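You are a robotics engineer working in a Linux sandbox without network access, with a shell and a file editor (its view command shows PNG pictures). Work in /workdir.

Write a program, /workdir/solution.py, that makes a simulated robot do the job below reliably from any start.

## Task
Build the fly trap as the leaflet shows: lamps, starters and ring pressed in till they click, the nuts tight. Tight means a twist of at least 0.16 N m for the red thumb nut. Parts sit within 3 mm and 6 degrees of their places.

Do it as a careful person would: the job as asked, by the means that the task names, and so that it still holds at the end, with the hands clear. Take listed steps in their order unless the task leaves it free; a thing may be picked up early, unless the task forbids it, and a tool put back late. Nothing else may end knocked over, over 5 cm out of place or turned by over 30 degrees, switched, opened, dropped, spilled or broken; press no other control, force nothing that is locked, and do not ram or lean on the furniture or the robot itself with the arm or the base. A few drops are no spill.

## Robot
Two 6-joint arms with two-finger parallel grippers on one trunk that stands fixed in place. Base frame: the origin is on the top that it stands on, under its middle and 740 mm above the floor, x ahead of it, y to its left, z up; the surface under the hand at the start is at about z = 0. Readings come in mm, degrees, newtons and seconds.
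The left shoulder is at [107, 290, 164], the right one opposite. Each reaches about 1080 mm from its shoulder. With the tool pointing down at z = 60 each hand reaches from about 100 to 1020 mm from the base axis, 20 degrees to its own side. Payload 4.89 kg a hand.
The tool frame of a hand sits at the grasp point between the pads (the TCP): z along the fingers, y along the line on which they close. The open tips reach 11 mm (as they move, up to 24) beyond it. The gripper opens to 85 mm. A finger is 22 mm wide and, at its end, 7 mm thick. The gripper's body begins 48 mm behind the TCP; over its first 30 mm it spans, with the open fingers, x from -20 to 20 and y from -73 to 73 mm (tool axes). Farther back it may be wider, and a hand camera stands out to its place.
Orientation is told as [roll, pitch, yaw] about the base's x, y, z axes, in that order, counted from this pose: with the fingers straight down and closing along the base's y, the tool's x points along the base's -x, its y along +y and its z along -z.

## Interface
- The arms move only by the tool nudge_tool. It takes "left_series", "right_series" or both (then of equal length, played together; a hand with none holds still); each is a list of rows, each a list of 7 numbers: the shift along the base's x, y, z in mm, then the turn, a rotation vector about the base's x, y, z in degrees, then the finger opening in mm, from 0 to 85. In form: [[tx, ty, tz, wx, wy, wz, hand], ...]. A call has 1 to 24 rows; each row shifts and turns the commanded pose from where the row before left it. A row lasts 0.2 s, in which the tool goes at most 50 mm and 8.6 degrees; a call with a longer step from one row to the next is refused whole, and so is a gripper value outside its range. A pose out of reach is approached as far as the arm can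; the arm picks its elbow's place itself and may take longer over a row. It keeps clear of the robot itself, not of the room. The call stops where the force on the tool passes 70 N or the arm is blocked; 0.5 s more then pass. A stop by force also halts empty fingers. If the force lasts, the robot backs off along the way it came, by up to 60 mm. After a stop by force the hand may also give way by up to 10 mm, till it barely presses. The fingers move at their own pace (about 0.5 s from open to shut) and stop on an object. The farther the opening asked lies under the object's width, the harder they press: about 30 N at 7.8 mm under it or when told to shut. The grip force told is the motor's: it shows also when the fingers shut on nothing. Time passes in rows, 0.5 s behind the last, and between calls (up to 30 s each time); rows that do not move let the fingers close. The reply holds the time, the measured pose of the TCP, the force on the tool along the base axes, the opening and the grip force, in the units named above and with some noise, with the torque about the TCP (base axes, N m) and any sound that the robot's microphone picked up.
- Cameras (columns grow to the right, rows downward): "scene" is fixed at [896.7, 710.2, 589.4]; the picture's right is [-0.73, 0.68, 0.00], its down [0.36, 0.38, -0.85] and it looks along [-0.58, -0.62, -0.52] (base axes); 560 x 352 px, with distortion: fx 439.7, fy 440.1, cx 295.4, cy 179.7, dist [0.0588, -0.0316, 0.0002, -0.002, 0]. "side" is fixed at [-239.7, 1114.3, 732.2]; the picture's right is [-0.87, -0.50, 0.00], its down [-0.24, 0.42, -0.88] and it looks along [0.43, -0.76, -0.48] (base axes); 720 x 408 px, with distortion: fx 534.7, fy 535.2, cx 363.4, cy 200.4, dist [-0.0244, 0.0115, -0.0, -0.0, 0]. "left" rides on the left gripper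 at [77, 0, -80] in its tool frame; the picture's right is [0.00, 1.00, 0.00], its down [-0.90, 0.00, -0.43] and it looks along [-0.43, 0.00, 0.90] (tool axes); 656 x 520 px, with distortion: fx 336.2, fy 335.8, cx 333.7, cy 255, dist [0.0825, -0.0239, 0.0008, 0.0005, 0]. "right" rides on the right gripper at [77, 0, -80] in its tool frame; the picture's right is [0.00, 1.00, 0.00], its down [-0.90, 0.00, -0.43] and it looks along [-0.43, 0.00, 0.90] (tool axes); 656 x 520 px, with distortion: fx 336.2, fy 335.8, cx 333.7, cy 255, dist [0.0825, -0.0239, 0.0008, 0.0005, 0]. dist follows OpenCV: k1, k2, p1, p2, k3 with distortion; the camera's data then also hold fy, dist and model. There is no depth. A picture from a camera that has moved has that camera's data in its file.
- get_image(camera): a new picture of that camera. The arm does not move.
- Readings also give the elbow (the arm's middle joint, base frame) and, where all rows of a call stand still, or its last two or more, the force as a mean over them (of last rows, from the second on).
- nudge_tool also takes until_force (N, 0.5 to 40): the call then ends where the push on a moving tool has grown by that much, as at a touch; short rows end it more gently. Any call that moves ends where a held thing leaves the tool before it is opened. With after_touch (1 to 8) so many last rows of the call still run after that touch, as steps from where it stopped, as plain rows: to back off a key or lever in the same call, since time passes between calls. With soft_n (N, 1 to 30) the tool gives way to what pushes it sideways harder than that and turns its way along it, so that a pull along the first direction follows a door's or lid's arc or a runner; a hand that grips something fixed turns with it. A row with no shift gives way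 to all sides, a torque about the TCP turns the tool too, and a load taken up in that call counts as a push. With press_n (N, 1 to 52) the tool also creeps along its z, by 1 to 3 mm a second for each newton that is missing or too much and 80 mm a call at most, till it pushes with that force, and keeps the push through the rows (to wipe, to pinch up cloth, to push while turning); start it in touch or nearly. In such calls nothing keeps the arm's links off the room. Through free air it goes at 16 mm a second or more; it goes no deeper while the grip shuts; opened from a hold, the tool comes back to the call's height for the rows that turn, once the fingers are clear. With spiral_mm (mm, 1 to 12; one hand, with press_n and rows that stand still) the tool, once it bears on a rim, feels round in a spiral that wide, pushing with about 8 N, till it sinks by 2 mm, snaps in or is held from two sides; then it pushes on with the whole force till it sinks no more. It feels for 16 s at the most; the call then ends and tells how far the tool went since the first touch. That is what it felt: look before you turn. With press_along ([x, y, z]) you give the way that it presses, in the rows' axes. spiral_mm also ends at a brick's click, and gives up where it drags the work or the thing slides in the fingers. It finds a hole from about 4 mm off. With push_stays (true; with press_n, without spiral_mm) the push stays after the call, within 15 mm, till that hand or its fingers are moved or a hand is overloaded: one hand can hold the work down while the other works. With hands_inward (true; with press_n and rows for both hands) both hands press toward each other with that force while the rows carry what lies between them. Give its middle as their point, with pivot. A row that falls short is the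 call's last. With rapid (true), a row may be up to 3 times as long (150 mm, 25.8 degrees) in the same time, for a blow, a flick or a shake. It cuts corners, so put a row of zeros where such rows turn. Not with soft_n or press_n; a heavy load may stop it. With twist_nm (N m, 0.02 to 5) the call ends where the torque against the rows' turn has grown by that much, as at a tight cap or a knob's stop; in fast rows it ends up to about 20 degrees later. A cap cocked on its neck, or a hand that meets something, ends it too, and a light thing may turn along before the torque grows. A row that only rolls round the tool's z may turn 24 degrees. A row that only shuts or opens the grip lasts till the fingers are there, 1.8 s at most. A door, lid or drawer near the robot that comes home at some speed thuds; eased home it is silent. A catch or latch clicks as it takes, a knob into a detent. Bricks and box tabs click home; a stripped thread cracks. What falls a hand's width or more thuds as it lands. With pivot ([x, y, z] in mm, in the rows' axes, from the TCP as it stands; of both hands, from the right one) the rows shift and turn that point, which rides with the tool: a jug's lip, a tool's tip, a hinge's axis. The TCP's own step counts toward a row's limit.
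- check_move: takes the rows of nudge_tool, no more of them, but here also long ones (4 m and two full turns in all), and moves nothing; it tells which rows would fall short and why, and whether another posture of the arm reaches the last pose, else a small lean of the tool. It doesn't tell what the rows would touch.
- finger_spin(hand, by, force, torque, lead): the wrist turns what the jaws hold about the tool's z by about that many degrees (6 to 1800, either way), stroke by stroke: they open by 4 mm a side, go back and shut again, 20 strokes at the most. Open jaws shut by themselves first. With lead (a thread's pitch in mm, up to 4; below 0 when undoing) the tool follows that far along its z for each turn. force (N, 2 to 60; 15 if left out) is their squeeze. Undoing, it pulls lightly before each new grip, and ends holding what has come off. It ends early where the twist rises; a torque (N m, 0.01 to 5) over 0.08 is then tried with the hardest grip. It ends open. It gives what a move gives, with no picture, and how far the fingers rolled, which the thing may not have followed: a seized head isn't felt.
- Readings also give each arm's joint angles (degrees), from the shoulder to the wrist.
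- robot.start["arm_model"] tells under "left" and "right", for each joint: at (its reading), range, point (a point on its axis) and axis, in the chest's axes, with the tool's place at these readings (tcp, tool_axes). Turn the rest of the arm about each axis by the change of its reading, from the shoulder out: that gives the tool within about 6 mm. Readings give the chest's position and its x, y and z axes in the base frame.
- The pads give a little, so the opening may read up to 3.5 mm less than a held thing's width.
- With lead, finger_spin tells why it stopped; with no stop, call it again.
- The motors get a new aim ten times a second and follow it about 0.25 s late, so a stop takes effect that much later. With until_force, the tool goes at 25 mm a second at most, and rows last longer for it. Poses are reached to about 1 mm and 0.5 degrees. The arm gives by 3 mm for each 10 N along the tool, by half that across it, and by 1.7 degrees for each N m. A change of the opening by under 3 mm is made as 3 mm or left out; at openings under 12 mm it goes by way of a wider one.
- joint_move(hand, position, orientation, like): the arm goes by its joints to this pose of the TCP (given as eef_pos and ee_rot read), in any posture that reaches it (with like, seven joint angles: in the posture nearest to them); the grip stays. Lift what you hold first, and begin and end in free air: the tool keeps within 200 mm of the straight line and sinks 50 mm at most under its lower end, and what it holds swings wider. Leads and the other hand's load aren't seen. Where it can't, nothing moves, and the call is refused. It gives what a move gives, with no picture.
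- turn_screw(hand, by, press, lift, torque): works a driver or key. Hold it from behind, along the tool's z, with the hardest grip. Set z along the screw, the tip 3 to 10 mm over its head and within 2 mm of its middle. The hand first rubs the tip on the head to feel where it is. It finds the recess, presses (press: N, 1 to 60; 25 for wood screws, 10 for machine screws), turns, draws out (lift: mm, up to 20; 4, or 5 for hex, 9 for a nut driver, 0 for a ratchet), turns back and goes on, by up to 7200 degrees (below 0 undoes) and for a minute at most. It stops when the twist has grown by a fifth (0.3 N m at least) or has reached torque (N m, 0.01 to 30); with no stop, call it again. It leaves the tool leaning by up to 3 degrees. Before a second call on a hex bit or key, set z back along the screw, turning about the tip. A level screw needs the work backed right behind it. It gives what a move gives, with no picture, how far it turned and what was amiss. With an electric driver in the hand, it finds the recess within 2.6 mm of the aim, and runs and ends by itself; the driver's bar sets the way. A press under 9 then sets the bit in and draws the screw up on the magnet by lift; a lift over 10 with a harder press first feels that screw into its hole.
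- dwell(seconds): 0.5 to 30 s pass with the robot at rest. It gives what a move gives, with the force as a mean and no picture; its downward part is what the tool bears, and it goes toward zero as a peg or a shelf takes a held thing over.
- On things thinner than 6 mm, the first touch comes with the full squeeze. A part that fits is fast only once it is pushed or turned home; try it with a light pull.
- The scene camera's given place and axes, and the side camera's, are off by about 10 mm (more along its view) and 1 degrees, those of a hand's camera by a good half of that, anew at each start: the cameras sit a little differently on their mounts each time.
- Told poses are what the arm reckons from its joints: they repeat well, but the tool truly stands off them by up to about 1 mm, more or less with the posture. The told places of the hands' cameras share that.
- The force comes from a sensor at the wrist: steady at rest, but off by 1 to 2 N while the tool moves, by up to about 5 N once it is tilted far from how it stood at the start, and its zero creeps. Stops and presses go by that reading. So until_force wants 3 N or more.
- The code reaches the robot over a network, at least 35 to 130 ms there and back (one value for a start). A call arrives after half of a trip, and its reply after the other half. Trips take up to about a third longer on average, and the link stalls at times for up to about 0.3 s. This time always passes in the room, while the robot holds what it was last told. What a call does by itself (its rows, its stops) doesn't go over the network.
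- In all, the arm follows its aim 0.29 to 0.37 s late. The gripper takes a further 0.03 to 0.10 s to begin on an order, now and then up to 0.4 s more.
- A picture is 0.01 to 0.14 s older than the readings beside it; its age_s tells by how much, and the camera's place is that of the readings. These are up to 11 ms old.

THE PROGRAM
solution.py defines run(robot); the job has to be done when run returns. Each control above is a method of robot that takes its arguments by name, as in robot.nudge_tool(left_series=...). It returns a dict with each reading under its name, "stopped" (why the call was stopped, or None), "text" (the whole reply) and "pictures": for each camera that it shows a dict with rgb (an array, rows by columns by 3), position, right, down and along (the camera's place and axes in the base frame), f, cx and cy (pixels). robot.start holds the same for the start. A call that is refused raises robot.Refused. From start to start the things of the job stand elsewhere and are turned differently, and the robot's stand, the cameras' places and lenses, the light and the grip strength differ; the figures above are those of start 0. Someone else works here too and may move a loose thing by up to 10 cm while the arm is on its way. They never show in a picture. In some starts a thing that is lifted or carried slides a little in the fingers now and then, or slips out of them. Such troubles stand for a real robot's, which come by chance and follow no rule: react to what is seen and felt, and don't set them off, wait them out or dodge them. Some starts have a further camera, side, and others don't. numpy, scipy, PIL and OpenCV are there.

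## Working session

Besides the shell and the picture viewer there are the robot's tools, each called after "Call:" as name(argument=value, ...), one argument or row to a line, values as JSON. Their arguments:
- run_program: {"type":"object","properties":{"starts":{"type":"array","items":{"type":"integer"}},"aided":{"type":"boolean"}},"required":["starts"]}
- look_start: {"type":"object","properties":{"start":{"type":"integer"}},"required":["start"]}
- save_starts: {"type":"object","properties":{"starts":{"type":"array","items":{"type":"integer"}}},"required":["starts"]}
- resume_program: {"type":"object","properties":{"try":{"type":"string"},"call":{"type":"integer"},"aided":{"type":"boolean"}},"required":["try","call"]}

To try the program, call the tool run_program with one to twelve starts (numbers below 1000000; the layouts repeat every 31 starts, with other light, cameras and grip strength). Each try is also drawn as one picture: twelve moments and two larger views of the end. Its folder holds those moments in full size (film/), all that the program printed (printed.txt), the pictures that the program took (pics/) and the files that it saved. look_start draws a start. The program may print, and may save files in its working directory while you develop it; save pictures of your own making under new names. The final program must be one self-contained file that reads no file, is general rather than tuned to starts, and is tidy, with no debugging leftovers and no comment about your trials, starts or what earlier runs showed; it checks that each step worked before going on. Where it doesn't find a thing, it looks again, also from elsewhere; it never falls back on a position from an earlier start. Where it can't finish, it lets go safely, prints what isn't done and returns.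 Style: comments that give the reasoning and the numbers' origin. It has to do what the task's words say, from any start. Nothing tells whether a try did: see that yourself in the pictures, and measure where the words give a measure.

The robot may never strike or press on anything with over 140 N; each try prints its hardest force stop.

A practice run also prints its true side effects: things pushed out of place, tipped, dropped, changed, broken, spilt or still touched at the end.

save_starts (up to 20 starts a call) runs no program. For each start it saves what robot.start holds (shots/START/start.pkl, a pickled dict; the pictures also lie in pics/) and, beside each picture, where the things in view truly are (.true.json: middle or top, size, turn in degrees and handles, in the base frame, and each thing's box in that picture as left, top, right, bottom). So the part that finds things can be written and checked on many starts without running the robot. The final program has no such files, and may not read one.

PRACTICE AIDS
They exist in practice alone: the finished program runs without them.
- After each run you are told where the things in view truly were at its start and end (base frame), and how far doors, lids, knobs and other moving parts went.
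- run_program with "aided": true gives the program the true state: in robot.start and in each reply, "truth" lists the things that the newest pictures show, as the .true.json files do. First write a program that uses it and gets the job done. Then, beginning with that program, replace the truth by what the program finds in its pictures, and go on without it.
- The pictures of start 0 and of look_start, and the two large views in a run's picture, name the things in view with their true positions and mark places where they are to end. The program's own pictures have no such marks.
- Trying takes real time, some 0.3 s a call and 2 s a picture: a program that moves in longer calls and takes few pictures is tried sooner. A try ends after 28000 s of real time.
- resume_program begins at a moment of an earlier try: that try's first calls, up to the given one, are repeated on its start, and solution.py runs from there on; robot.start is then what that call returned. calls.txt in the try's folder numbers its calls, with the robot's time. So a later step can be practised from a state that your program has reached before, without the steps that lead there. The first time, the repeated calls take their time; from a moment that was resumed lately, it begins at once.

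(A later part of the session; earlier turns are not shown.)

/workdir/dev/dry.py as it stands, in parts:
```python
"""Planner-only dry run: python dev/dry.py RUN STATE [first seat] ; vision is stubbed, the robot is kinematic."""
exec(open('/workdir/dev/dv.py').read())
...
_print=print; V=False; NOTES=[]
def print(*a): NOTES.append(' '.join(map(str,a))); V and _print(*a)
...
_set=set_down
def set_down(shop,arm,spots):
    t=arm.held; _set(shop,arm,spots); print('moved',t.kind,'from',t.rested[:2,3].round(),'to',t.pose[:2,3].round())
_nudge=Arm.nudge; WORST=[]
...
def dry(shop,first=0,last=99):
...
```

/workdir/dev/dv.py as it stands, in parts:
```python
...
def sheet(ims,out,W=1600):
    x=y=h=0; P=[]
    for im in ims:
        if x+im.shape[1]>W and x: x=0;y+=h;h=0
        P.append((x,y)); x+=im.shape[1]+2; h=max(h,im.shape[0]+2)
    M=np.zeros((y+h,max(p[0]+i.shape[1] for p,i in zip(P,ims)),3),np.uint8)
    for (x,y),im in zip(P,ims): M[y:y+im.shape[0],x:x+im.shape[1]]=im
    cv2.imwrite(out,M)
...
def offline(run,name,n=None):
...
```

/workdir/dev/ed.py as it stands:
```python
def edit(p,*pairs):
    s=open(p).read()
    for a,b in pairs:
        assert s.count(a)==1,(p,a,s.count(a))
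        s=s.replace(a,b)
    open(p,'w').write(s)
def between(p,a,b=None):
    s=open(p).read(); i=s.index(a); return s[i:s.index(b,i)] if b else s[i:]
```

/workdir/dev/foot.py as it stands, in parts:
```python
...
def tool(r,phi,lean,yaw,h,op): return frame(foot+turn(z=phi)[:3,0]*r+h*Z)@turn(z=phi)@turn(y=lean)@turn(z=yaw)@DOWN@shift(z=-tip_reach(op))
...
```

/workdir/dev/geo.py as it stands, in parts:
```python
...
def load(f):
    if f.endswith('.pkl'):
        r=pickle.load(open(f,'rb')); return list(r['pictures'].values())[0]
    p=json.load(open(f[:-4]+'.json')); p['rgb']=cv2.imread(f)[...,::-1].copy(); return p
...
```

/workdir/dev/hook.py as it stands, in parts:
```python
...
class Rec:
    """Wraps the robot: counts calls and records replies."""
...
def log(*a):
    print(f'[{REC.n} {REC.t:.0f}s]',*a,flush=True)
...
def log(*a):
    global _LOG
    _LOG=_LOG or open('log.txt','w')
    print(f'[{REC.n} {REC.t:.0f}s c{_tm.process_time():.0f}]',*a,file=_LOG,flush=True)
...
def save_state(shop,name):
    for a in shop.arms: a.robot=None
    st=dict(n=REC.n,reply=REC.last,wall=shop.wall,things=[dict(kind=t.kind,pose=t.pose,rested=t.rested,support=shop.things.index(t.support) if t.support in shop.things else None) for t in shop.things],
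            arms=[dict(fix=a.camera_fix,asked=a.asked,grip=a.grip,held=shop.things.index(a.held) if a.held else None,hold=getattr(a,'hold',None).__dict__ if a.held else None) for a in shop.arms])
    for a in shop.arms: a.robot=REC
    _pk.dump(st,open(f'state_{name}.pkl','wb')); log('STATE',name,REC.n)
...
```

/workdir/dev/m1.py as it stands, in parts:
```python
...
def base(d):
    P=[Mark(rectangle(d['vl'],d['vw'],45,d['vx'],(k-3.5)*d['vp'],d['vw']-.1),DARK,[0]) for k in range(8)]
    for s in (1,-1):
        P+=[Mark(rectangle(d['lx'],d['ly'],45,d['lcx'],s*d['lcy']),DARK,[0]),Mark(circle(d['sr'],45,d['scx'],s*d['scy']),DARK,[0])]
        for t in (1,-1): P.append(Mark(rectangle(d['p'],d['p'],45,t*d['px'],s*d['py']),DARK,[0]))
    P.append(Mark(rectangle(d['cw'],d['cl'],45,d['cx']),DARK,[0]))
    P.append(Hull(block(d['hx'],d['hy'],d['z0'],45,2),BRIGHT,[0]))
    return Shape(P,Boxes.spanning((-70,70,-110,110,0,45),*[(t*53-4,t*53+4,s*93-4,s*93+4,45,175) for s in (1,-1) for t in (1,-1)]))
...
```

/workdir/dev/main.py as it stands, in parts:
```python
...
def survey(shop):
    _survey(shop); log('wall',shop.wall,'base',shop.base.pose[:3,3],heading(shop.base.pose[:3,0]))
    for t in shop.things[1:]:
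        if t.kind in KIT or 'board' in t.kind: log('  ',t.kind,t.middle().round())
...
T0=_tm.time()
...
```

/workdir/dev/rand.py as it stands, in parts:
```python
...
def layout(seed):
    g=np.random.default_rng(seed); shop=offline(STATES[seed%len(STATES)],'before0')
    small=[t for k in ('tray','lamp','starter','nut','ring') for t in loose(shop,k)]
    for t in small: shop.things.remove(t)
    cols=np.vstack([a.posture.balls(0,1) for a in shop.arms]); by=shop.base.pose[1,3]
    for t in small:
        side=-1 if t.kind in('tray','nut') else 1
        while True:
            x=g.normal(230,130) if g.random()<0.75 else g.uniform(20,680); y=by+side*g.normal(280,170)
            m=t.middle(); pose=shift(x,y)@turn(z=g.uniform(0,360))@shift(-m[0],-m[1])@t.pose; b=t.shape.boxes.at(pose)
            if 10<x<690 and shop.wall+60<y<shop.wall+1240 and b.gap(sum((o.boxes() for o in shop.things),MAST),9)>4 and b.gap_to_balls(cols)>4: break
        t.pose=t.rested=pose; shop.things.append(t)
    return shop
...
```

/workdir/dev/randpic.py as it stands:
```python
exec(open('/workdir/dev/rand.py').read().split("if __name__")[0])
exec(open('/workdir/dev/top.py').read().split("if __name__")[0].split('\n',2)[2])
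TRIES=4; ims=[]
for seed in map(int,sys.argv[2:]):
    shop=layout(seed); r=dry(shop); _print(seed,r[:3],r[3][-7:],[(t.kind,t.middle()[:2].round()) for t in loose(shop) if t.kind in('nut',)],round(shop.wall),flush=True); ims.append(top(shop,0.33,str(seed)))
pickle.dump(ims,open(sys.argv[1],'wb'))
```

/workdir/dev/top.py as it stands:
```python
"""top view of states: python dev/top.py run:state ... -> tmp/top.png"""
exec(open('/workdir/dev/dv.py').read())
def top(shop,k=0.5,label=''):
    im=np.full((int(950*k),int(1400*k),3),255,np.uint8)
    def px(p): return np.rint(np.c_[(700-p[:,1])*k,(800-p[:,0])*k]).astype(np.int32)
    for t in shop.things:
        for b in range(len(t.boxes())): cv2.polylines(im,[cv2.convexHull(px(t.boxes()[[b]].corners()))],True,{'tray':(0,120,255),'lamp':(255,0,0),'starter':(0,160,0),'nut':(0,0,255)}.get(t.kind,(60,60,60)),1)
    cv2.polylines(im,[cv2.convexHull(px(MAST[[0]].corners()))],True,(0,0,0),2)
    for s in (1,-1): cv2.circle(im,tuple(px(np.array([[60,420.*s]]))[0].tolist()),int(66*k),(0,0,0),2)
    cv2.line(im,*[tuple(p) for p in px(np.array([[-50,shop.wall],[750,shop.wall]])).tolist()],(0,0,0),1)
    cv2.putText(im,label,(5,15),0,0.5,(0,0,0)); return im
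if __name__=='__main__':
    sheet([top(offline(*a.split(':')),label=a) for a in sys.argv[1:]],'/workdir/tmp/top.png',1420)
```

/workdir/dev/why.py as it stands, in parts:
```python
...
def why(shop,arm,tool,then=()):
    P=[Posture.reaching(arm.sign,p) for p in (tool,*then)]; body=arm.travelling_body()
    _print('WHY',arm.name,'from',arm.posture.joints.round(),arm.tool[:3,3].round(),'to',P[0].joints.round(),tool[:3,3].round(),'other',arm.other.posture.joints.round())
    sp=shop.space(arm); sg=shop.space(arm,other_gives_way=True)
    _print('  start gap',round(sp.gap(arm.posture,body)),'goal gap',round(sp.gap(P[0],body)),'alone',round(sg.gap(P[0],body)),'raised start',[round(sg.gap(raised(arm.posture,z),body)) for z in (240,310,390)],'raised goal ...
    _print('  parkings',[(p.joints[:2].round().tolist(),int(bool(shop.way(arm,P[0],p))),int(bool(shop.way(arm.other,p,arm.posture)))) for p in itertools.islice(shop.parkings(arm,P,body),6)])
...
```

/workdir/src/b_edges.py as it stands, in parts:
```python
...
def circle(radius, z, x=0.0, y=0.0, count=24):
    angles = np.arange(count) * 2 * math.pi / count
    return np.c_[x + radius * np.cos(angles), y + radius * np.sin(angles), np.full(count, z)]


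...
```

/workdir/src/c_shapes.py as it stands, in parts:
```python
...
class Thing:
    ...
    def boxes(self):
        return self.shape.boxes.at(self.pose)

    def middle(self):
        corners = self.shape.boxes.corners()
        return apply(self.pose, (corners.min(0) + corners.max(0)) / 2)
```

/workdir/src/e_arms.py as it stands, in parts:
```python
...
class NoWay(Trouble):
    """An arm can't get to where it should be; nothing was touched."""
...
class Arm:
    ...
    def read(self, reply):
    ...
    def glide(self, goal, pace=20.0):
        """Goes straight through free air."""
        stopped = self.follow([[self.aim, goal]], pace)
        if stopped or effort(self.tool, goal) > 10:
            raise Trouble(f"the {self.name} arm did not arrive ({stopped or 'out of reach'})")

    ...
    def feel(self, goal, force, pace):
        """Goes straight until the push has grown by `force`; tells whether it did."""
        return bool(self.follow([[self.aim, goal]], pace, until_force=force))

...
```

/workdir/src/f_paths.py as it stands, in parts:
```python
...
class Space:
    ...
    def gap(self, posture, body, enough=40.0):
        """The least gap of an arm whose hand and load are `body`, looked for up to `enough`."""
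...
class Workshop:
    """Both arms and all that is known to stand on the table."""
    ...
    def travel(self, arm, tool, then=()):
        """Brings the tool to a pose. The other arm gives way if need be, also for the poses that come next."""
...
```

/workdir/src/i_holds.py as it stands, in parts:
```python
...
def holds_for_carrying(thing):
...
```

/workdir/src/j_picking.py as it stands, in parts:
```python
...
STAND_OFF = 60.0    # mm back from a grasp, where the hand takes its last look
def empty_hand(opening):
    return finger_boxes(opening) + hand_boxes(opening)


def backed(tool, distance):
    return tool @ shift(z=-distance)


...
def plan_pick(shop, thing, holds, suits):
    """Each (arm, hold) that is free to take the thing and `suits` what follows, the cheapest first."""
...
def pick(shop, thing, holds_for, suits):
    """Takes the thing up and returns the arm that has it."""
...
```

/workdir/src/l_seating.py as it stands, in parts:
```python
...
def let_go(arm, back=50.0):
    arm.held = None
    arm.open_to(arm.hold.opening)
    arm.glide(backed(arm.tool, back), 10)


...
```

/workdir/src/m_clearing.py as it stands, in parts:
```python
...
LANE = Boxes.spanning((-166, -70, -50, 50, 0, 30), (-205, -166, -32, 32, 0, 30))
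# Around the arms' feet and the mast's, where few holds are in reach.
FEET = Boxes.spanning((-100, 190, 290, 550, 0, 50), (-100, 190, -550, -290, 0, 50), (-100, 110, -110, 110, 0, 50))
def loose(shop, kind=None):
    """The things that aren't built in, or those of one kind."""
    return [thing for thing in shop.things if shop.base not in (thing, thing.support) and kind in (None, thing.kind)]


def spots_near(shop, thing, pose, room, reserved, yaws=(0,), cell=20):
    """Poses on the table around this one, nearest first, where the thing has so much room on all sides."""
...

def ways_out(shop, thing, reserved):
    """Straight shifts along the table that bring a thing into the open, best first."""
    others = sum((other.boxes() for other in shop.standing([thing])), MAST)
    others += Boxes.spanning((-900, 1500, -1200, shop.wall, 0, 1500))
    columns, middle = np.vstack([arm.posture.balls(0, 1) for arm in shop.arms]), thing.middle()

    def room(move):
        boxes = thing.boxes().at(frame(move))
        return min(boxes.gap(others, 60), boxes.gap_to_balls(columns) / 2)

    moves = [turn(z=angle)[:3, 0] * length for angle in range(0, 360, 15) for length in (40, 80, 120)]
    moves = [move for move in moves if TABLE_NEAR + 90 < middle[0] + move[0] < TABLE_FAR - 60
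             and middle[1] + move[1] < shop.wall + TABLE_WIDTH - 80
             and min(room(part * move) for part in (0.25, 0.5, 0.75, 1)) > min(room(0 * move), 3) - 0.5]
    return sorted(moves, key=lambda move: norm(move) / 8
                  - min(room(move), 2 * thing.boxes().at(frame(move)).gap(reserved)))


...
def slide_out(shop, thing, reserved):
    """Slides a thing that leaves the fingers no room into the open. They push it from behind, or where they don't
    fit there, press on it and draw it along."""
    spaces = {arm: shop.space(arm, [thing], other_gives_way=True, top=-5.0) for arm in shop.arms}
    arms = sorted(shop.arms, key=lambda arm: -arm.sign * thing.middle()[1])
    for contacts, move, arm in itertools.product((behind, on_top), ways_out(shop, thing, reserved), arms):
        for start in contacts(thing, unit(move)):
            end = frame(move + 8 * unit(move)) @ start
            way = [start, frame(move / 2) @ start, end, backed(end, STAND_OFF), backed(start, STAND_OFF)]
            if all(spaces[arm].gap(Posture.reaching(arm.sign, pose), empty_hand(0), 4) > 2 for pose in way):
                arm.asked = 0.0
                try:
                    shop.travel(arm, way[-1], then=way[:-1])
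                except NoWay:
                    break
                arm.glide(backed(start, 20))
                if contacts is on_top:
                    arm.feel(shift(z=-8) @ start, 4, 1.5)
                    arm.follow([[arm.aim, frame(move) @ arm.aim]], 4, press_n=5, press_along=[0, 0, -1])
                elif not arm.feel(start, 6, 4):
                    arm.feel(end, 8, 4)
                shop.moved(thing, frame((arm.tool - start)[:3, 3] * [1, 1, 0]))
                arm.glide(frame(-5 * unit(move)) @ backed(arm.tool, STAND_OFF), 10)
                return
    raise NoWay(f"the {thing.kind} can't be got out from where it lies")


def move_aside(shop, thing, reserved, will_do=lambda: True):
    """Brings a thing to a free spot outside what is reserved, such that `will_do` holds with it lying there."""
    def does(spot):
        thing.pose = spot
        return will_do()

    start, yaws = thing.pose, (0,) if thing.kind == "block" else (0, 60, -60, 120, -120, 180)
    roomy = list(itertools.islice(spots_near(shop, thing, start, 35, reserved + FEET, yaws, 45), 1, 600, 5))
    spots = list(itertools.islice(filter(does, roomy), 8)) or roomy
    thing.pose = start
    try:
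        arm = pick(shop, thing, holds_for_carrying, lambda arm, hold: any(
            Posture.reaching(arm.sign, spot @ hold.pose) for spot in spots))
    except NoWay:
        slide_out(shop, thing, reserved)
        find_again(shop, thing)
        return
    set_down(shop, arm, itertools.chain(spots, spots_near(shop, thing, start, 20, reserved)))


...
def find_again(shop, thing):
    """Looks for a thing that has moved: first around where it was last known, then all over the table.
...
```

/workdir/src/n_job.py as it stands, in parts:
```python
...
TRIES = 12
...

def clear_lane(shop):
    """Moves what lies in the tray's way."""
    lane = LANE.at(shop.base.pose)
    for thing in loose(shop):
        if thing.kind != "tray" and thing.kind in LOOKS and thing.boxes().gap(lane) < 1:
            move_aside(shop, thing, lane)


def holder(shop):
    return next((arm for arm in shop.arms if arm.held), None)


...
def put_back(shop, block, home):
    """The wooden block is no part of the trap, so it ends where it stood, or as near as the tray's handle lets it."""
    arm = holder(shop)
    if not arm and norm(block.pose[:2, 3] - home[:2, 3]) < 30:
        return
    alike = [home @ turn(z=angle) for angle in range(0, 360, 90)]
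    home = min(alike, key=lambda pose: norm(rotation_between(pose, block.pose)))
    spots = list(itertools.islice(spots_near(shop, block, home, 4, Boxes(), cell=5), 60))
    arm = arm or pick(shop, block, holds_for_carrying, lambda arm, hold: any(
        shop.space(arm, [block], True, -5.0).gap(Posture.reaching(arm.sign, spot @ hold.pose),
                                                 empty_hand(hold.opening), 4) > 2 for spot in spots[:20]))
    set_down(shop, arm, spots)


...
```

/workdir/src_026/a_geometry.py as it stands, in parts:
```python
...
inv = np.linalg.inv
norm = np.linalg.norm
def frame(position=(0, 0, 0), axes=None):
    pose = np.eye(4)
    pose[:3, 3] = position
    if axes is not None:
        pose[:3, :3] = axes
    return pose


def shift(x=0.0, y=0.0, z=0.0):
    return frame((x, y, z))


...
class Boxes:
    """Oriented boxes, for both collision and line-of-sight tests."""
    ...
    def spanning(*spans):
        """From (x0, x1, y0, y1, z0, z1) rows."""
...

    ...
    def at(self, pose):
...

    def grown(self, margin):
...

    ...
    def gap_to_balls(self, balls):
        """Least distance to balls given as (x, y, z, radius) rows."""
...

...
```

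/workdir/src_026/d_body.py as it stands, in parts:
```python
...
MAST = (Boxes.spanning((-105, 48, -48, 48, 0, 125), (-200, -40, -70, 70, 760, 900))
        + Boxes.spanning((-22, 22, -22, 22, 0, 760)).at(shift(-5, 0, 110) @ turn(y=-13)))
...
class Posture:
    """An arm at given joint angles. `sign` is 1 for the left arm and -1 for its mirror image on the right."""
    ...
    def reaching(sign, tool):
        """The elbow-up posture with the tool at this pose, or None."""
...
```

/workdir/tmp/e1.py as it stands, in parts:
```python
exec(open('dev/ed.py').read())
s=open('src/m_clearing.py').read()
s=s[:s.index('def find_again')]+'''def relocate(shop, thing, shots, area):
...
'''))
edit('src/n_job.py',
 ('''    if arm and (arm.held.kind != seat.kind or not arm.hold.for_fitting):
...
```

View /workdir/tmp/top.png

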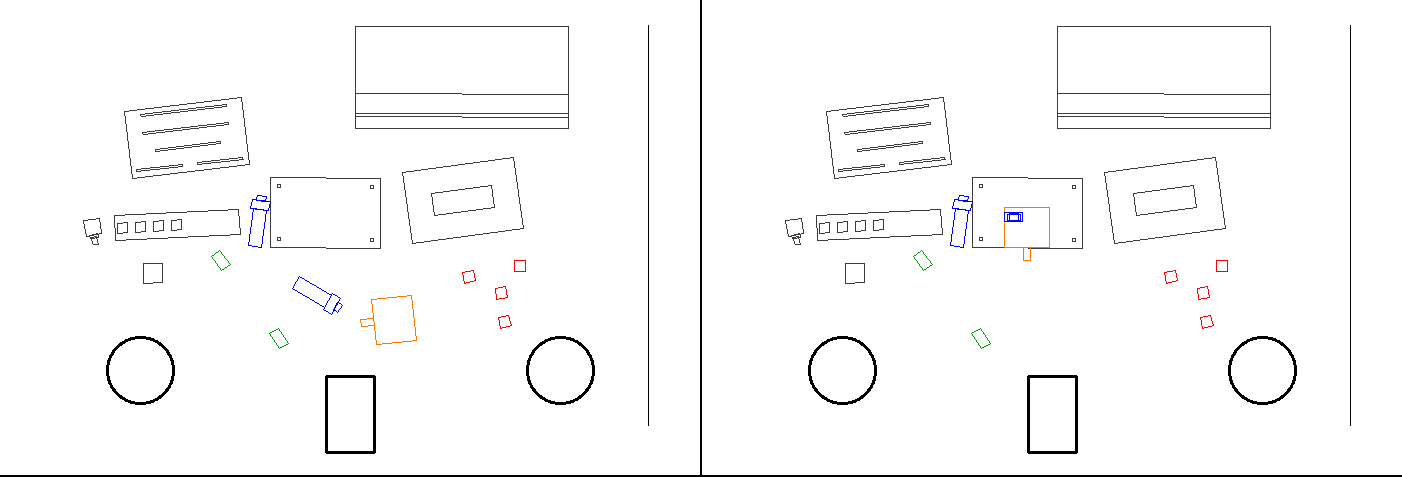

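```bash
cd /workdir && sed -i '1s/.*/exec(open("\/workdir\/dev\/rand.py").read().rsplit("if __name__",1)[0])/' dev/randpic.py
export OMP_NUM_THREADS=1 OPENBLAS_NUM_THREADS=1
python dev/randpic.py tmp/p1.pkl 1 3 9 11 21 > tmp/r1.txt & python dev/randpic.py tmp/p2.pkl 24 25 26 29 30 > tmp/r2.txt; wait; cat tmp/r1.txt tmp/r2.txt | sed "s/the nut can't be got out from where it lies/X/g; s/array//g" | cut -c1-520; python - <<'E'
exec(open('/workdir/dev/dv.py').read())
sheet(pickle.load(open('tmp/p1.pkl','rb'))+pickle.load(open('tmp/p2.pkl','rb')),'tmp/top.png',1420)
E
```

```text
1 (False, 23, 552) ['moved nut from [ 119. -538.] to [ 119. -538.]', 'nut: the nut had to be moved first', 'moved nut from [ 119. -538.] to [ 119. -538.]', 'nut: the nut had to be moved first', 'moved nut from [ 119. -538.] to [ 119. -538.]', 'nut: the nut had to be moved first', 'STOP 18 the nut did not go in within 4 tries'] [('nut', ([ 119., -538.]))] -678
3 (False, 13, 22) ["lamp: the lamp can't be got out from where it lies", "lamp: the lamp can't be got out from where it lies", "lamp: the lamp can't be got out from where it lies", "lamp: the lamp can't be got out from where it lies", 'STOP 1 the lamp did not go in within 4 tries'] [('nut', ([99., 87.])), ('nut', ([  56., -551.])), ('nut', ([  94., -519.])), ('nut', ([ 126., -513.]))] -632
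9 (False, 7, 87) ['pushed lamp [411. 244.   8.] [421. 283.   8.]', 'lamp: the lamp had to be moved first', 'pushed lamp [421. 283.   8.] [421. 331.   8.]', 'lamp: the lamp had to be moved first', "lamp: the lamp can't be got out from where it lies", "lamp: the lamp can't be got out from where it lies", 'STOP 2 the lamp did not go in within 4 tries'] [('nut', ([ 103., -214.])), ('nut', ([164., -78.])), ('nut', ([ 307., -231.])), ('nut', ([132., -59.]))] -596
11 (False, 24, 519) ['lamp: the lamp had to be moved first', 'pushed nut [ 134. -565.    8.] [ 122. -612.    8.]', 'nut: the nut had to be moved first', "nut: X", "nut: X", "nut: X", 'STOP 18 the nut did not go in within 4 tries'] [('nut', ([ 122., -612.]))] -690
21 (False, 26, 542) ['moved tray from [ 303. -502.] to [ 303. -502.]', 'tray: the tray had to be moved first', "nut: X", "nut: X", "nut: X", "nut: X", 'STOP 18 the nut did not go in within 4 tries'] [('nut', ([  72., -580.]))] -738
24 (False, 29, 582) ['moved starter from [259. 433.] to [259. 433.]', 'starter: the starter had to be moved first', "nut: X", "nut: X", "nut: X", "nut: X", 'STOP 18 the nut did not go in within 4 tries'] [('nut', ([  64., -589.]))] -694
25 (False, 49, 530) ['pushed starter [277. 133.  11.] [161. 164.  11.]', 'starter: the starter had to be moved first', "nut: X", "nut: X", "nut: X", "nut: X", 'STOP 18 the nut did not go in within 4 tries'] [('nut', ([ 158., -547.]))] -632
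26 (False, 23, 524) ['moved lamp from [ 221. -255.] to [ 221. -255.]', "nut: X", "nut: X", "nut: X", "nut: X", 'STOP 18 the nut did not go in within 4 tries'] [('nut', ([  21., -524.]))] -686
29 (False, 24, 528) ['moved lamp from [671. -61.] to [671. -61.]', 'lamp: the lamp had to be moved first', "nut: X", "nut: X", "nut: X", "nut: X", 'STOP 18 the nut did not go in within 4 tries'] [('nut', ([  66., -513.]))] -682
30 (False, 20, 574) ['moved nut from [ 118. -540.] to [ 118. -540.]', 'nut: the nut had to be moved first', 'moved nut from [ 118. -540.] to [ 118. -540.]', 'nut: the nut had to be moved first', 'moved nut from [ 118. -540.] to [ 118. -540.]', 'nut: the nut had to be moved first', 'STOP 18 the nut did not go in within 4 tries'] [('nut', ([ 118., -540.]))] -692
```

View /workdir/tmp/top.png

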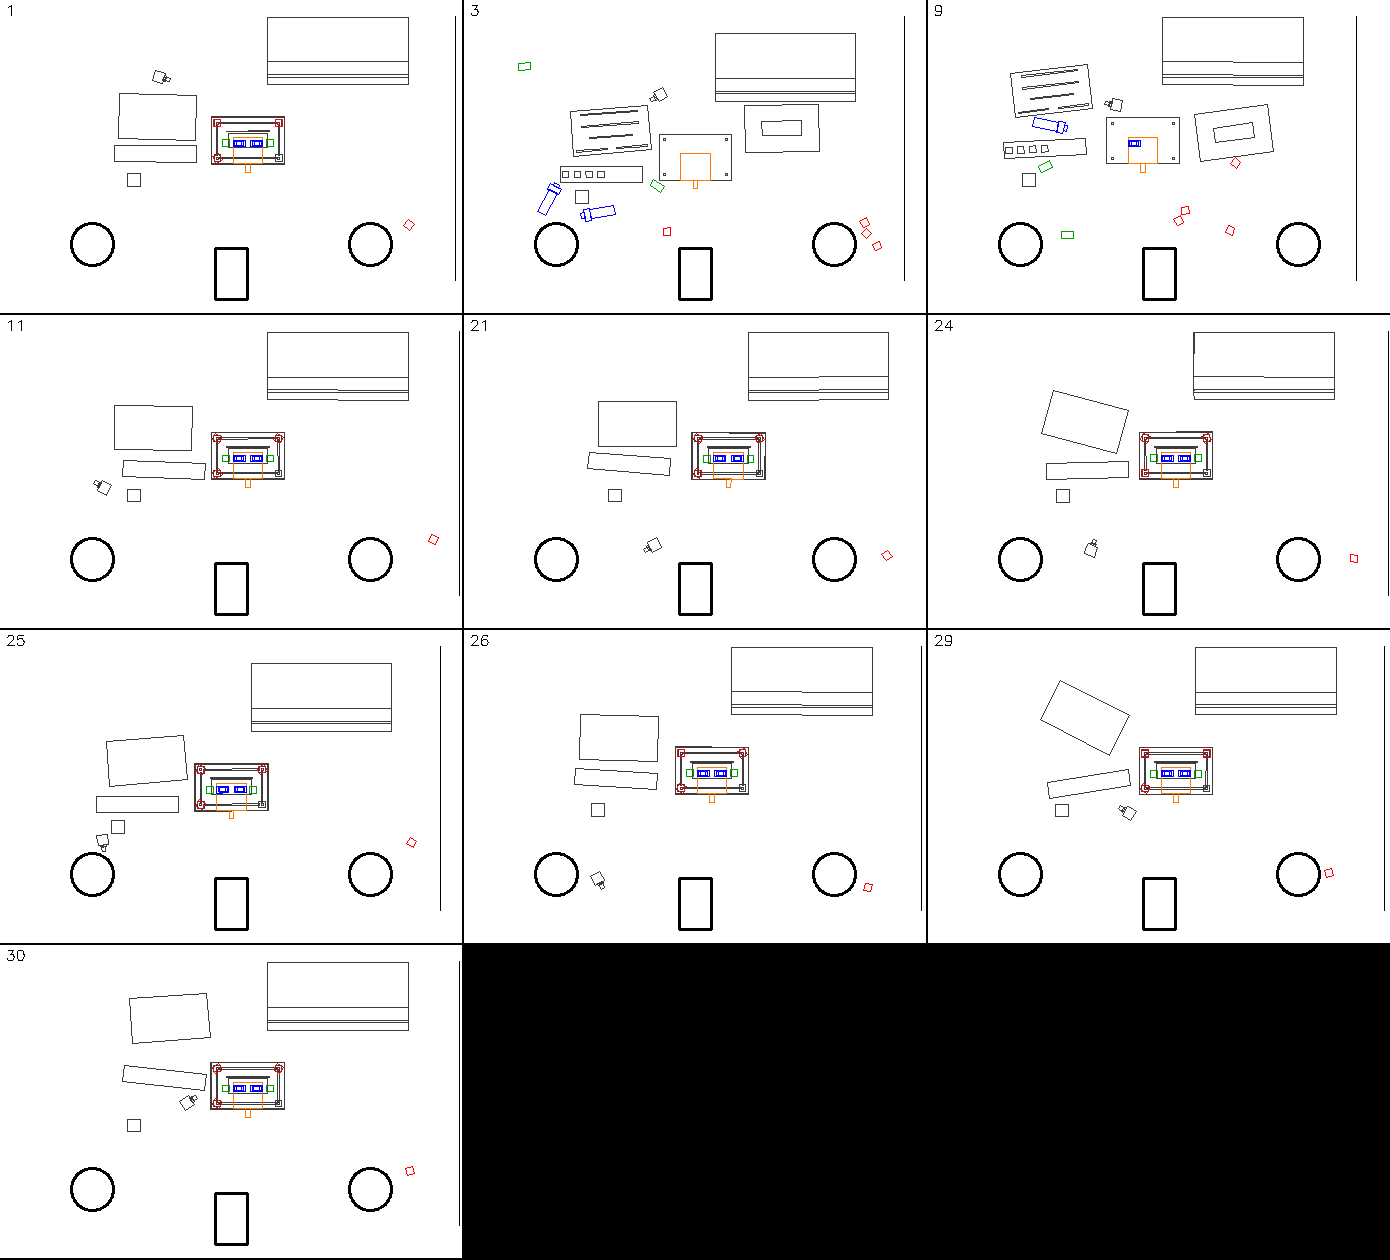

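```bash
cd /workdir && cat > /tmp/t.py <<'E'
exec(open('/workdir/dev/dv.py').read())
im=np.full((475,700,3),255,np.uint8); k=0.5
def px(p): return (int((700-p[1])*k),int((800-p[0])*k))
col={'tray':(0,120,255),'lamp':(255,0,0),'starter':(0,160,0),'nut':(0,0,255),'ring':(0,0,0)}
im2=im.copy()
for r in sorted(glob.glob('/workdir/runs/026*')):
    shop=offline(r.split('/')[-1],'before0')
    for t in shop.things:
        if t.kind in col:
            cv2.circle(im,px(t.middle()),3,col[t.kind],-1); cv2.circle(im2,px(t.middle()-[0,shop.wall+650,0]),3,col[t.kind],-1)
    cv2.line(im,px((-50,shop.wall)),px((750,shop.wall)),(200,200,200))
for s in (1,-1): cv2.circle(im,px((60,420*s)),int(66*k),(0,0,0),2)
sheet([im,im2],'tmp/top.png',1420)
E
python /tmp/t.py; cat > /tmp/t.py <<'E'
exec(open("/workdir/dev/rand.py").read().rsplit("if __name__",1)[0])
shop=layout(1); TRIES=4; dry(shop,0,18)
exec(open('/workdir/dev/why.py').read())
V=True; TRIES=1; _sd=set_down
def set_down(shop,arm,spots):
    spots=list(itertools.islice(spots,9)); _print(arm.name,arm.tool[:3,2],[s[:2,3].round() for s in spots]); _sd(shop,arm,spots)
dry(shop,18,19)
E
python /tmp/t.py 2>&1 | cut -c1-300 | head -40
```

```text
right [-0.75  0.16 -0.64] [array([ 254., -538.]), array([ 254., -583.]), array([ 254., -583.]), array([ 254., -493.]), array([ 254., -448.]), array([ 299., -538.]), array([ 299., -583.]), array([ 299., -493.]), array([ 119., -538.])]
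moved nut from [ 119. -538.] to [ 119. -538.]
nut: the nut had to be moved first
STOP 18 the nut did not go in within 1 tries
```

View /workdir/tmp/top.png

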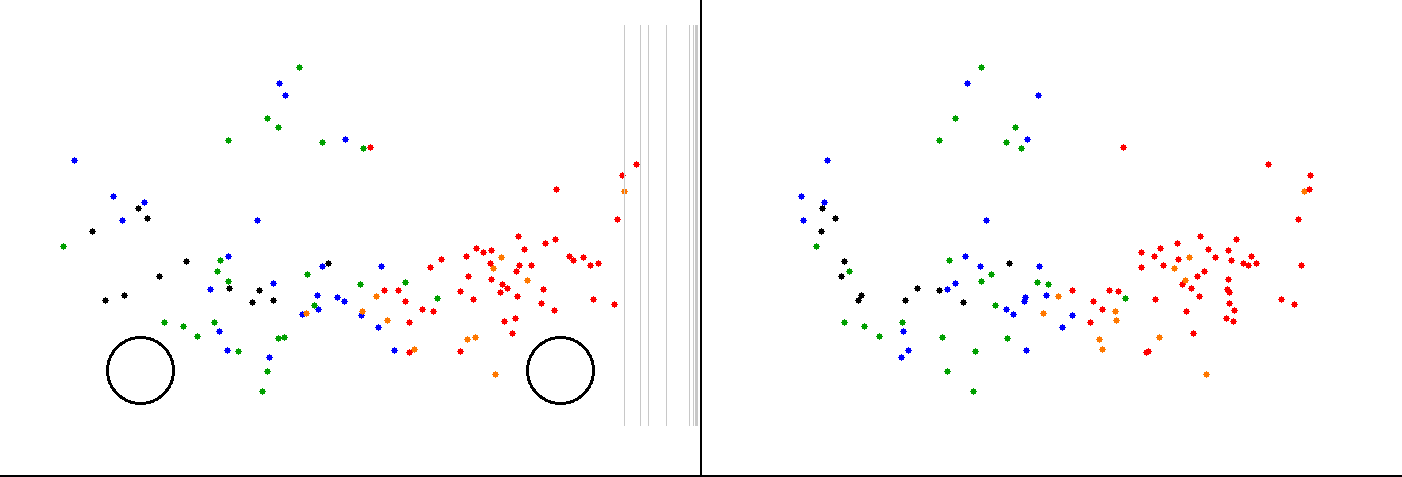

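```bash
cd /workdir && cat > /tmp/fix.py <<'E'
exec(open('dev/ed.py').read())
edit('src/m_clearing.py',(between('src/m_clearing.py','def set_down','def ways_out'),
'''def ways_down(shop, arm, thing, spots, grip, opening):
    """(spot, tool poses over it, on it and away) for each of these spots that the hand has room at."""
    space, hand = shop.space(arm, [thing], other_gives_way=True, top=-5.0), empty_hand(opening)
    for spot in spots:
        tool = spot @ inv(grip)
        way = [shift(z=30) @ tool, tool, backed(tool, STAND_OFF)]
        if all(space.gap(Posture.reaching(arm.sign, pose), hand, 4) > 2 for pose in way):
            yield spot, way


def pick_to_carry(shop, thing, spots):
    return pick(shop, thing, holds_for_carrying,
                lambda arm, hold: any(ways_down(shop, arm, thing, spots, inv(hold.pose), hold.opening)))


def set_down(shop, arm, spots):
    """Sets the held thing down on the first of these spots that the hand can get to."""
    thing = arm.held
    for spot, way in ways_down(shop, arm, thing, spots, arm.grip, arm.hold.opening):
        try:
            shop.travel(arm, way[0], then=way[1:])
        except NoWay:
            continue
        arm.glide(shift(z=18) @ way[1], 8)
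        arm.feel(shift(z=-3) @ way[1], 4, 1.5)
        let_go(arm)
        thing.pose, thing.rested, thing.support = spot, spot, None
        return
    raise NoWay(f"there is no spot to set the {thing.kind} down")


'''),
('''    spots = list(itertools.islice(filter(does, roomy), 8)) or roomy
    thing.pose = start
    try:
        arm = pick(shop, thing, holds_for_carrying, lambda arm, hold: any(
            Posture.reaching(arm.sign, spot @ hold.pose) for spot in spots))
''','''    spots = list(itertools.islice(filter(does, roomy), 18)) or roomy
    thing.pose = start
    try:
        arm = pick_to_carry(shop, thing, spots)
'''),
("    set_down(shop, arm, itertools.chain(spots, spots_near(shop, thing, start, 20, reserved)))","    set_down(shop, arm, itertools.chain(spots, roomy, spots_near(shop, thing, start, 20, reserved)))"))
edit('src/n_job.py',('''    arm = arm or pick(shop, block, holds_for_carrying, lambda arm, hold: any(
        shop.space(arm, [block], True, -5.0).gap(Posture.reaching(arm.sign, spot @ hold.pose),
                                                 empty_hand(hold.opening), 4) > 2 for spot in spots[:20]))
    set_down(shop, arm, spots)
''','''    set_down(shop, arm or pick_to_carry(shop, block, spots[:20]), spots)
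'''))
edit('dev/rand.py',("if 10<x<690 and","if 10<x<690 and not (abs(y)>400 and x<160) and b.gap(sum((o.boxes() for o in shop.things[1:]),MAST),19)>15 and b.gap_to_balls(cols)>15 and"),("MAST),9)>4","MAST),9)>1"))
edit('dev/dry.py',("t=arm.held; _set(shop,arm,spots); print('moved',t.kind,'from',t.rested[:2,3].round()","t=arm.held; r=t.rested; _set(shop,arm,spots); print('moved',t.kind,'from',r[:2,3].round()"))
E
python /tmp/fix.py; export OMP_NUM_THREADS=1 OPENBLAS_NUM_THREADS=1
timeout 560 python dev/rand.py 0 30 > tmp/r1.txt 2>&1 & timeout 560 python dev/rand.py 30 60 > tmp/r2.txt 2>&1; wait; cat tmp/r1.txt tmp/r2.txt | cut -c1-250
```

```text
0 (True, 23, 614) [] 3
1 (True, 20, 552) [] 0
2 (True, 22, 625) [] 1
3 (False, 38, 73) ["lamp: the lamp can't be got out from where it lies", "lamp: the lamp can't be got out from where it lies", "lamp: the lamp can't be got out from where it lies", "lamp: the lamp can't be got out from where it lies", "lamp: the lamp
4 (True, 24, 637) [] 3
5 (True, 26, 627) [] 2
6 (True, 15, 529) [] 0
7 (True, 18, 604) [] 0
8 (True, 13, 529) [] 0
9 (True, 20, 559) [] 2
10 (True, 21, 587) [] 2
11 (True, 17, 559) [] 1
12 (True, 17, 547) [] 0
13 (True, 23, 612) [] 3
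14 (True, 25, 552) [] 0
15 (False, 64, 481) ['pushed ring [284.  11.   7.] [284.  99.   7.]', "nut: the nut can't be got out from where it lies", "nut: the nut can't be got out from where it lies", "nut: the nut can't be got out from where it lies", "nut: the nut can't be g
16 (True, 18, 586) [] 1
17 (True, 18, 615) [] 1
18 (True, 16, 572) [] 0
19 (True, 15, 555) [] 1
20 (True, 31, 630) [] 2
21 (True, 18, 596) [] 1
22 (True, 19, 583) [] 2
23 (True, 21, 581) ['pushed lamp [187. 453.   8.] [221. 419.   8.]'] 2
30 (True, 19, 621) [] 0
31 (True, 21, 553) [] 1
32 (True, 12, 528) [] 0
33 (True, 19, 618) [] 1
34 (True, 24, 657) [] 2
35 (False, 72, 549) ["nut: the nut can't be got out from where it lies", "nut: the nut can't be got out from where it lies", "nut: the nut can't be got out from where it lies", "nut: the nut can't be got out from where it lies", "nut: the nut can't b
36 (True, 23, 596) [] 2
37 (False, 104, 509) ["nut: the nut can't be got out from where it lies", "nut: the nut can't be got out from where it lies", "nut: the nut can't be got out from where it lies", "nut: the nut can't be got out from where it lies", "nut: the nut can't 
38 (True, 18, 573) ['pushed lamp [164. 360.   8.] [208. 436.   8.]'] 1
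39 (True, 25, 581) [] 1
40 (True, 17, 585) [] 0
41 (True, 19, 575) [] 0
42 (False, 59, 274) ['pushed starter [424. 183.  11.] [424. 223.  11.]', 'pushed starter [424. 223.  11.] [412. 177.  11.]', "starter: the starter can't be got out from where it lies", "starter: the starter can't be got out from where it lies", "star
43 (False, 81, 552) ["nut: the nut can't be got out from where it lies", "nut: the nut can't be got out from where it lies", "nut: the nut can't be got out from where it lies", "nut: the nut can't be got out from where it lies", "nut: the nut can't b
44 (True, 17, 575) [] 0
45 (True, 17, 562) [] 0
```

```bash
cd /workdir && export OMP_NUM_THREADS=1 OPENBLAS_NUM_THREADS=1
python dev/randpic.py tmp/p1.pkl 3 15 42 > tmp/r1.txt & python dev/randpic.py tmp/p2.pkl 35 37 43 > tmp/r2.txt; wait; cat tmp/r1.txt tmp/r2.txt | sed "s/the nut can't be got out from where it lies/X/g; s/array//g" | cut -c1-420; python - <<'E'
exec(open('/workdir/dev/dv.py').read())
sheet(pickle.load(open('tmp/p1.pkl','rb'))+pickle.load(open('tmp/p2.pkl','rb')),'tmp/top.png',1420)
E
```

```text
3 (False, 13, 73) ['moved tray from [194.  53.] to [125. 196.]', 'tray: the tray had to be moved first', "lamp: the lamp can't be got out from where it lies", "lamp: the lamp can't be got out from where it lies", "lamp: the lamp can't be got out from where it lies", "lamp: the lamp can't be got out from where it lies", 'STOP 2 the lamp did not go in within 4 tries'] [('nut', ([ 306., -244.])), ('nut', ([ 238., -116.]
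15 (False, 26, 483) ['pushed ring [284.  11.   7.] [284.  99.   7.]', "nut: X", "nut: X", "nut: X", "nut: X", 'STOP 18 the nut did not go in within 4 tries'] [('nut', ([ 677., -604.]))] -686
42 (False, 28, 272) ['pushed starter [424. 183.  11.] [424. 223.  11.]', 'starter: the starter had to be moved first', 'pushed starter [424. 223.  11.] [412. 177.  11.]', 'starter: the starter had to be moved first', "starter: the starter can't be got out from where it lies", "starter: the starter can't be got out from where it lies", 'STOP 4 the starter did not go in within 4 tries'] [('nut', ([ 186., -257.])), ('nu
35 (False, 32, 549) ['moved starter from [128. 357.] to [253. 457.]', 'starter: the starter had to be moved first', "nut: X", "nut: X", "nut: X", "nut: X", 'STOP 18 the nut did not go in within 4 tries'] [('nut', ([ 179., -633.]))] -694
37 (False, 41, 509) ['moved lamp from [240. -48.] to [193.  61.]', "nut: X", "nut: X", "nut: X", "nut: X", 'STOP 18 the nut did not go in within 4 tries'] [('nut', ([ 458., -160.]))] -686
43 (False, 36, 552) ['moved starter from [108. 314.] to [124. 215.]', 'starter: the starter had to be moved first', "nut: X", "nut: X", "nut: X", "nut: X", 'STOP 18 the nut did not go in within 4 tries'] [('nut', ([ 601., -625.]))] -738
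```

View /workdir/tmp/top.png

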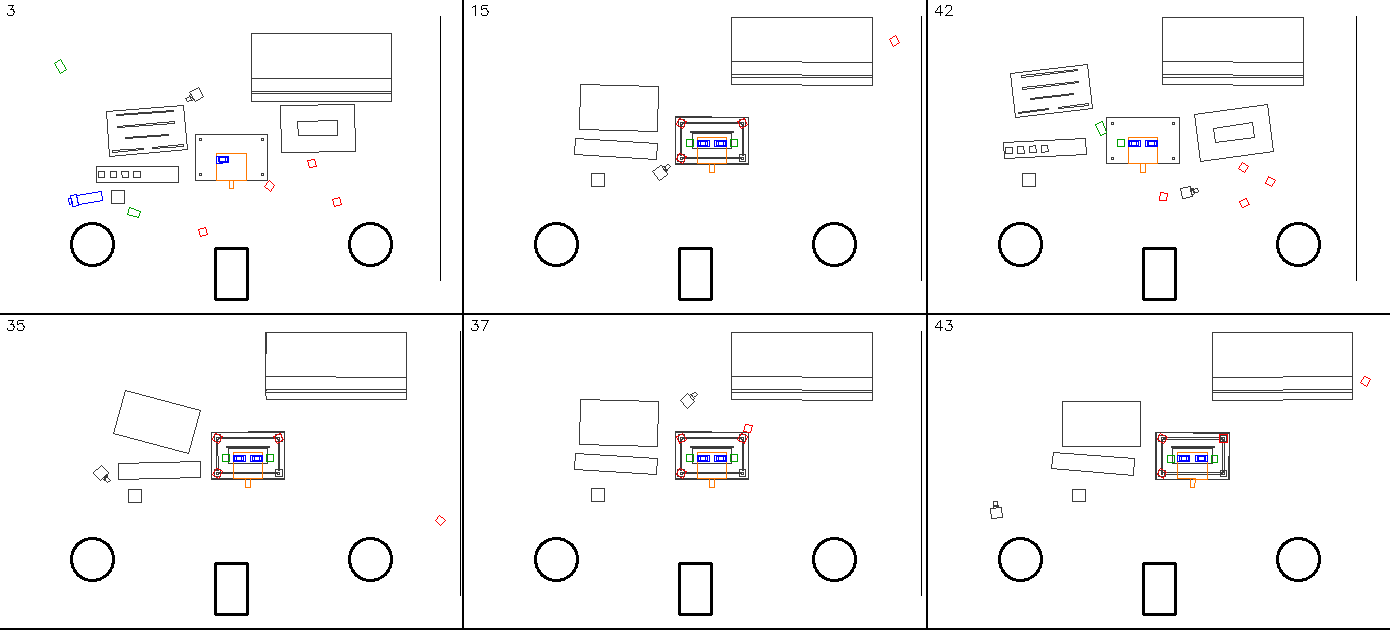

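```bash
cd /workdir && cat > /tmp/fix.py <<'E'
exec(open('dev/ed.py').read())
edit('src/m_clearing.py',
('''def ways_out(shop, thing, reserved):
    """Straight shifts along the table that bring a thing into the open, best first."""''',
'''def within_grasp(shop, thing, move=np.zeros(3)):
    """Whether a hand could get hold of the thing after this shift."""
    start, thing.pose = thing.pose, frame(move) @ thing.pose
    possible = any(plan_pick(shop, thing, holds_for_carrying(thing), lambda arm, hold: True))
    thing.pose = start
    return possible


def ways_out(shop, thing, reserved):
    """Straight shifts along the table that bring a thing into the open, best first."""'''),
('''    return sorted(moves, key=lambda move: norm(move) / 8
                  - min(room(move), 2 * thing.boxes().at(frame(move)).gap(reserved)))
''','''    return sorted(moves, key=lambda move: norm(move) / 8 - 100 * within_grasp(shop, thing, move)
                  - min(room(move), 2 * thing.boxes().at(frame(move)).gap(reserved)))
'''),
("    for contacts, move, arm in itertools.product((behind, on_top), ways_out(shop, thing, reserved), arms):\n",
 "    moves = ways_out(shop, thing, reserved)\n    for contacts, move, arm in itertools.product((behind, on_top), moves, arms):\n"))
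edit('src/m_clearing.py',("    moves = ways_out(shop, thing, reserved)\n    for contacts, move, arm in itertools.product((behind, on_top), moves, arms):\n",
"    for contacts, move, arm in itertools.product((behind, on_top), ways_out(shop, thing, reserved), arms):\n"),
('''    return sorted(moves, key=lambda move: norm(move) / 8 - 100 * within_grasp(shop, thing, move)
                  - min(room(move), 2 * thing.boxes().at(frame(move)).gap(reserved)))
''','''    moves.sort(key=lambda move: norm(move) / 8 - min(room(move), 2 * thing.boxes().at(frame(move)).gap(reserved)))
    return [move for move in moves if within_grasp(shop, thing, move)] or moves
'''),
("# Around the arms' feet","# The room that the finished trap takes.\nTRAP = Boxes.spanning((-72, 72, -112, 112, 0, 180))\n# Around the arms' feet"))
edit('src/n_job.py',(between('src/n_job.py','def clear_lane','def holder'),
'''def make_room(shop):
    """Moves what lies in the tray's way, and the last parts where the finished trap would shut them in."""
    lane, trap = LANE.at(shop.base.pose), TRAP.at(shop.base.pose)
    for thing in loose(shop):
        shop.unseen = trap
        shut_in = thing.kind in ("nut", "ring") and thing.boxes().gap(trap) < 40 and not within_grasp(shop, thing)
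        shop.unseen = Boxes()
        if shut_in or (thing.kind in ("lamp", "starter", "nut", "ring", "block") and thing.boxes().gap(lane) < 1):
            move_aside(shop, thing, lane + trap.grown(20))


'''),("            clear_lane(shop)","            make_room(shop)"))
E
python /tmp/fix.py; export OMP_NUM_THREADS=1 OPENBLAS_NUM_THREADS=1
python dev/randpic.py tmp/p1.pkl 42 > tmp/r1.txt & python dev/randpic.py tmp/p2.pkl 37 > tmp/r2.txt; wait; cat tmp/r1.txt tmp/r2.txt | cut -c1-600
cat > dev/x_push.py <<'E'
_behind=behind
def run(robot):
    global REC
    REC=Rec(robot); shop=Workshop(REC)
    try:
        survey(shop); save_state(shop,'before0')
        feet=np.array([[60,420],[60,-420]])
        for kind in ('ring','starter','nut','lamp'):
            t=min(loose(shop,kind),key=lambda t:norm(feet-t.middle()[:2],axis=1).min())
            for what in ('carry','push')[kind=='lamp':] if kind!='starter' else ('push','carry'):
                try:
                    log(what,kind,t.middle())
                    if what=='push': slide_out(shop,t,LANE.at(shop.base.pose)); find_again(shop,t)
                    else: move_aside(shop,t,LANE.at(shop.base.pose)); find_again(shop,t)
                except Trouble as e: log('TROUBLE',e)
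    except Exception: log(_tb.format_exc()[-1500:])
    log('END real',round(_tm.time()-T0))
E
python dev/build.py dev/args.py dev/main.py dev/x_push.py
```

```text
42 (True, 30, 629) ['moved ring from [201.  27.] to [243. -99.]', 'moved tray from [  48. -256.] to [ 318. -481.]', 'tray: the tray had to be moved first', 'moved lamp from [289. 501.] to [334. 546.]', 'lamp: the lamp had to be moved first', 'pushed starter [424. 183.  11.] [414. 222.  11.]', 'starter: the starter had to be moved first'] [] -596
37 (True, 16, 578) ['moved lamp from [240. -48.] to [180. 143.]', 'moved nut from [ 458. -160.] to [ 323. -295.]'] [] -686
built 2517 lines
```

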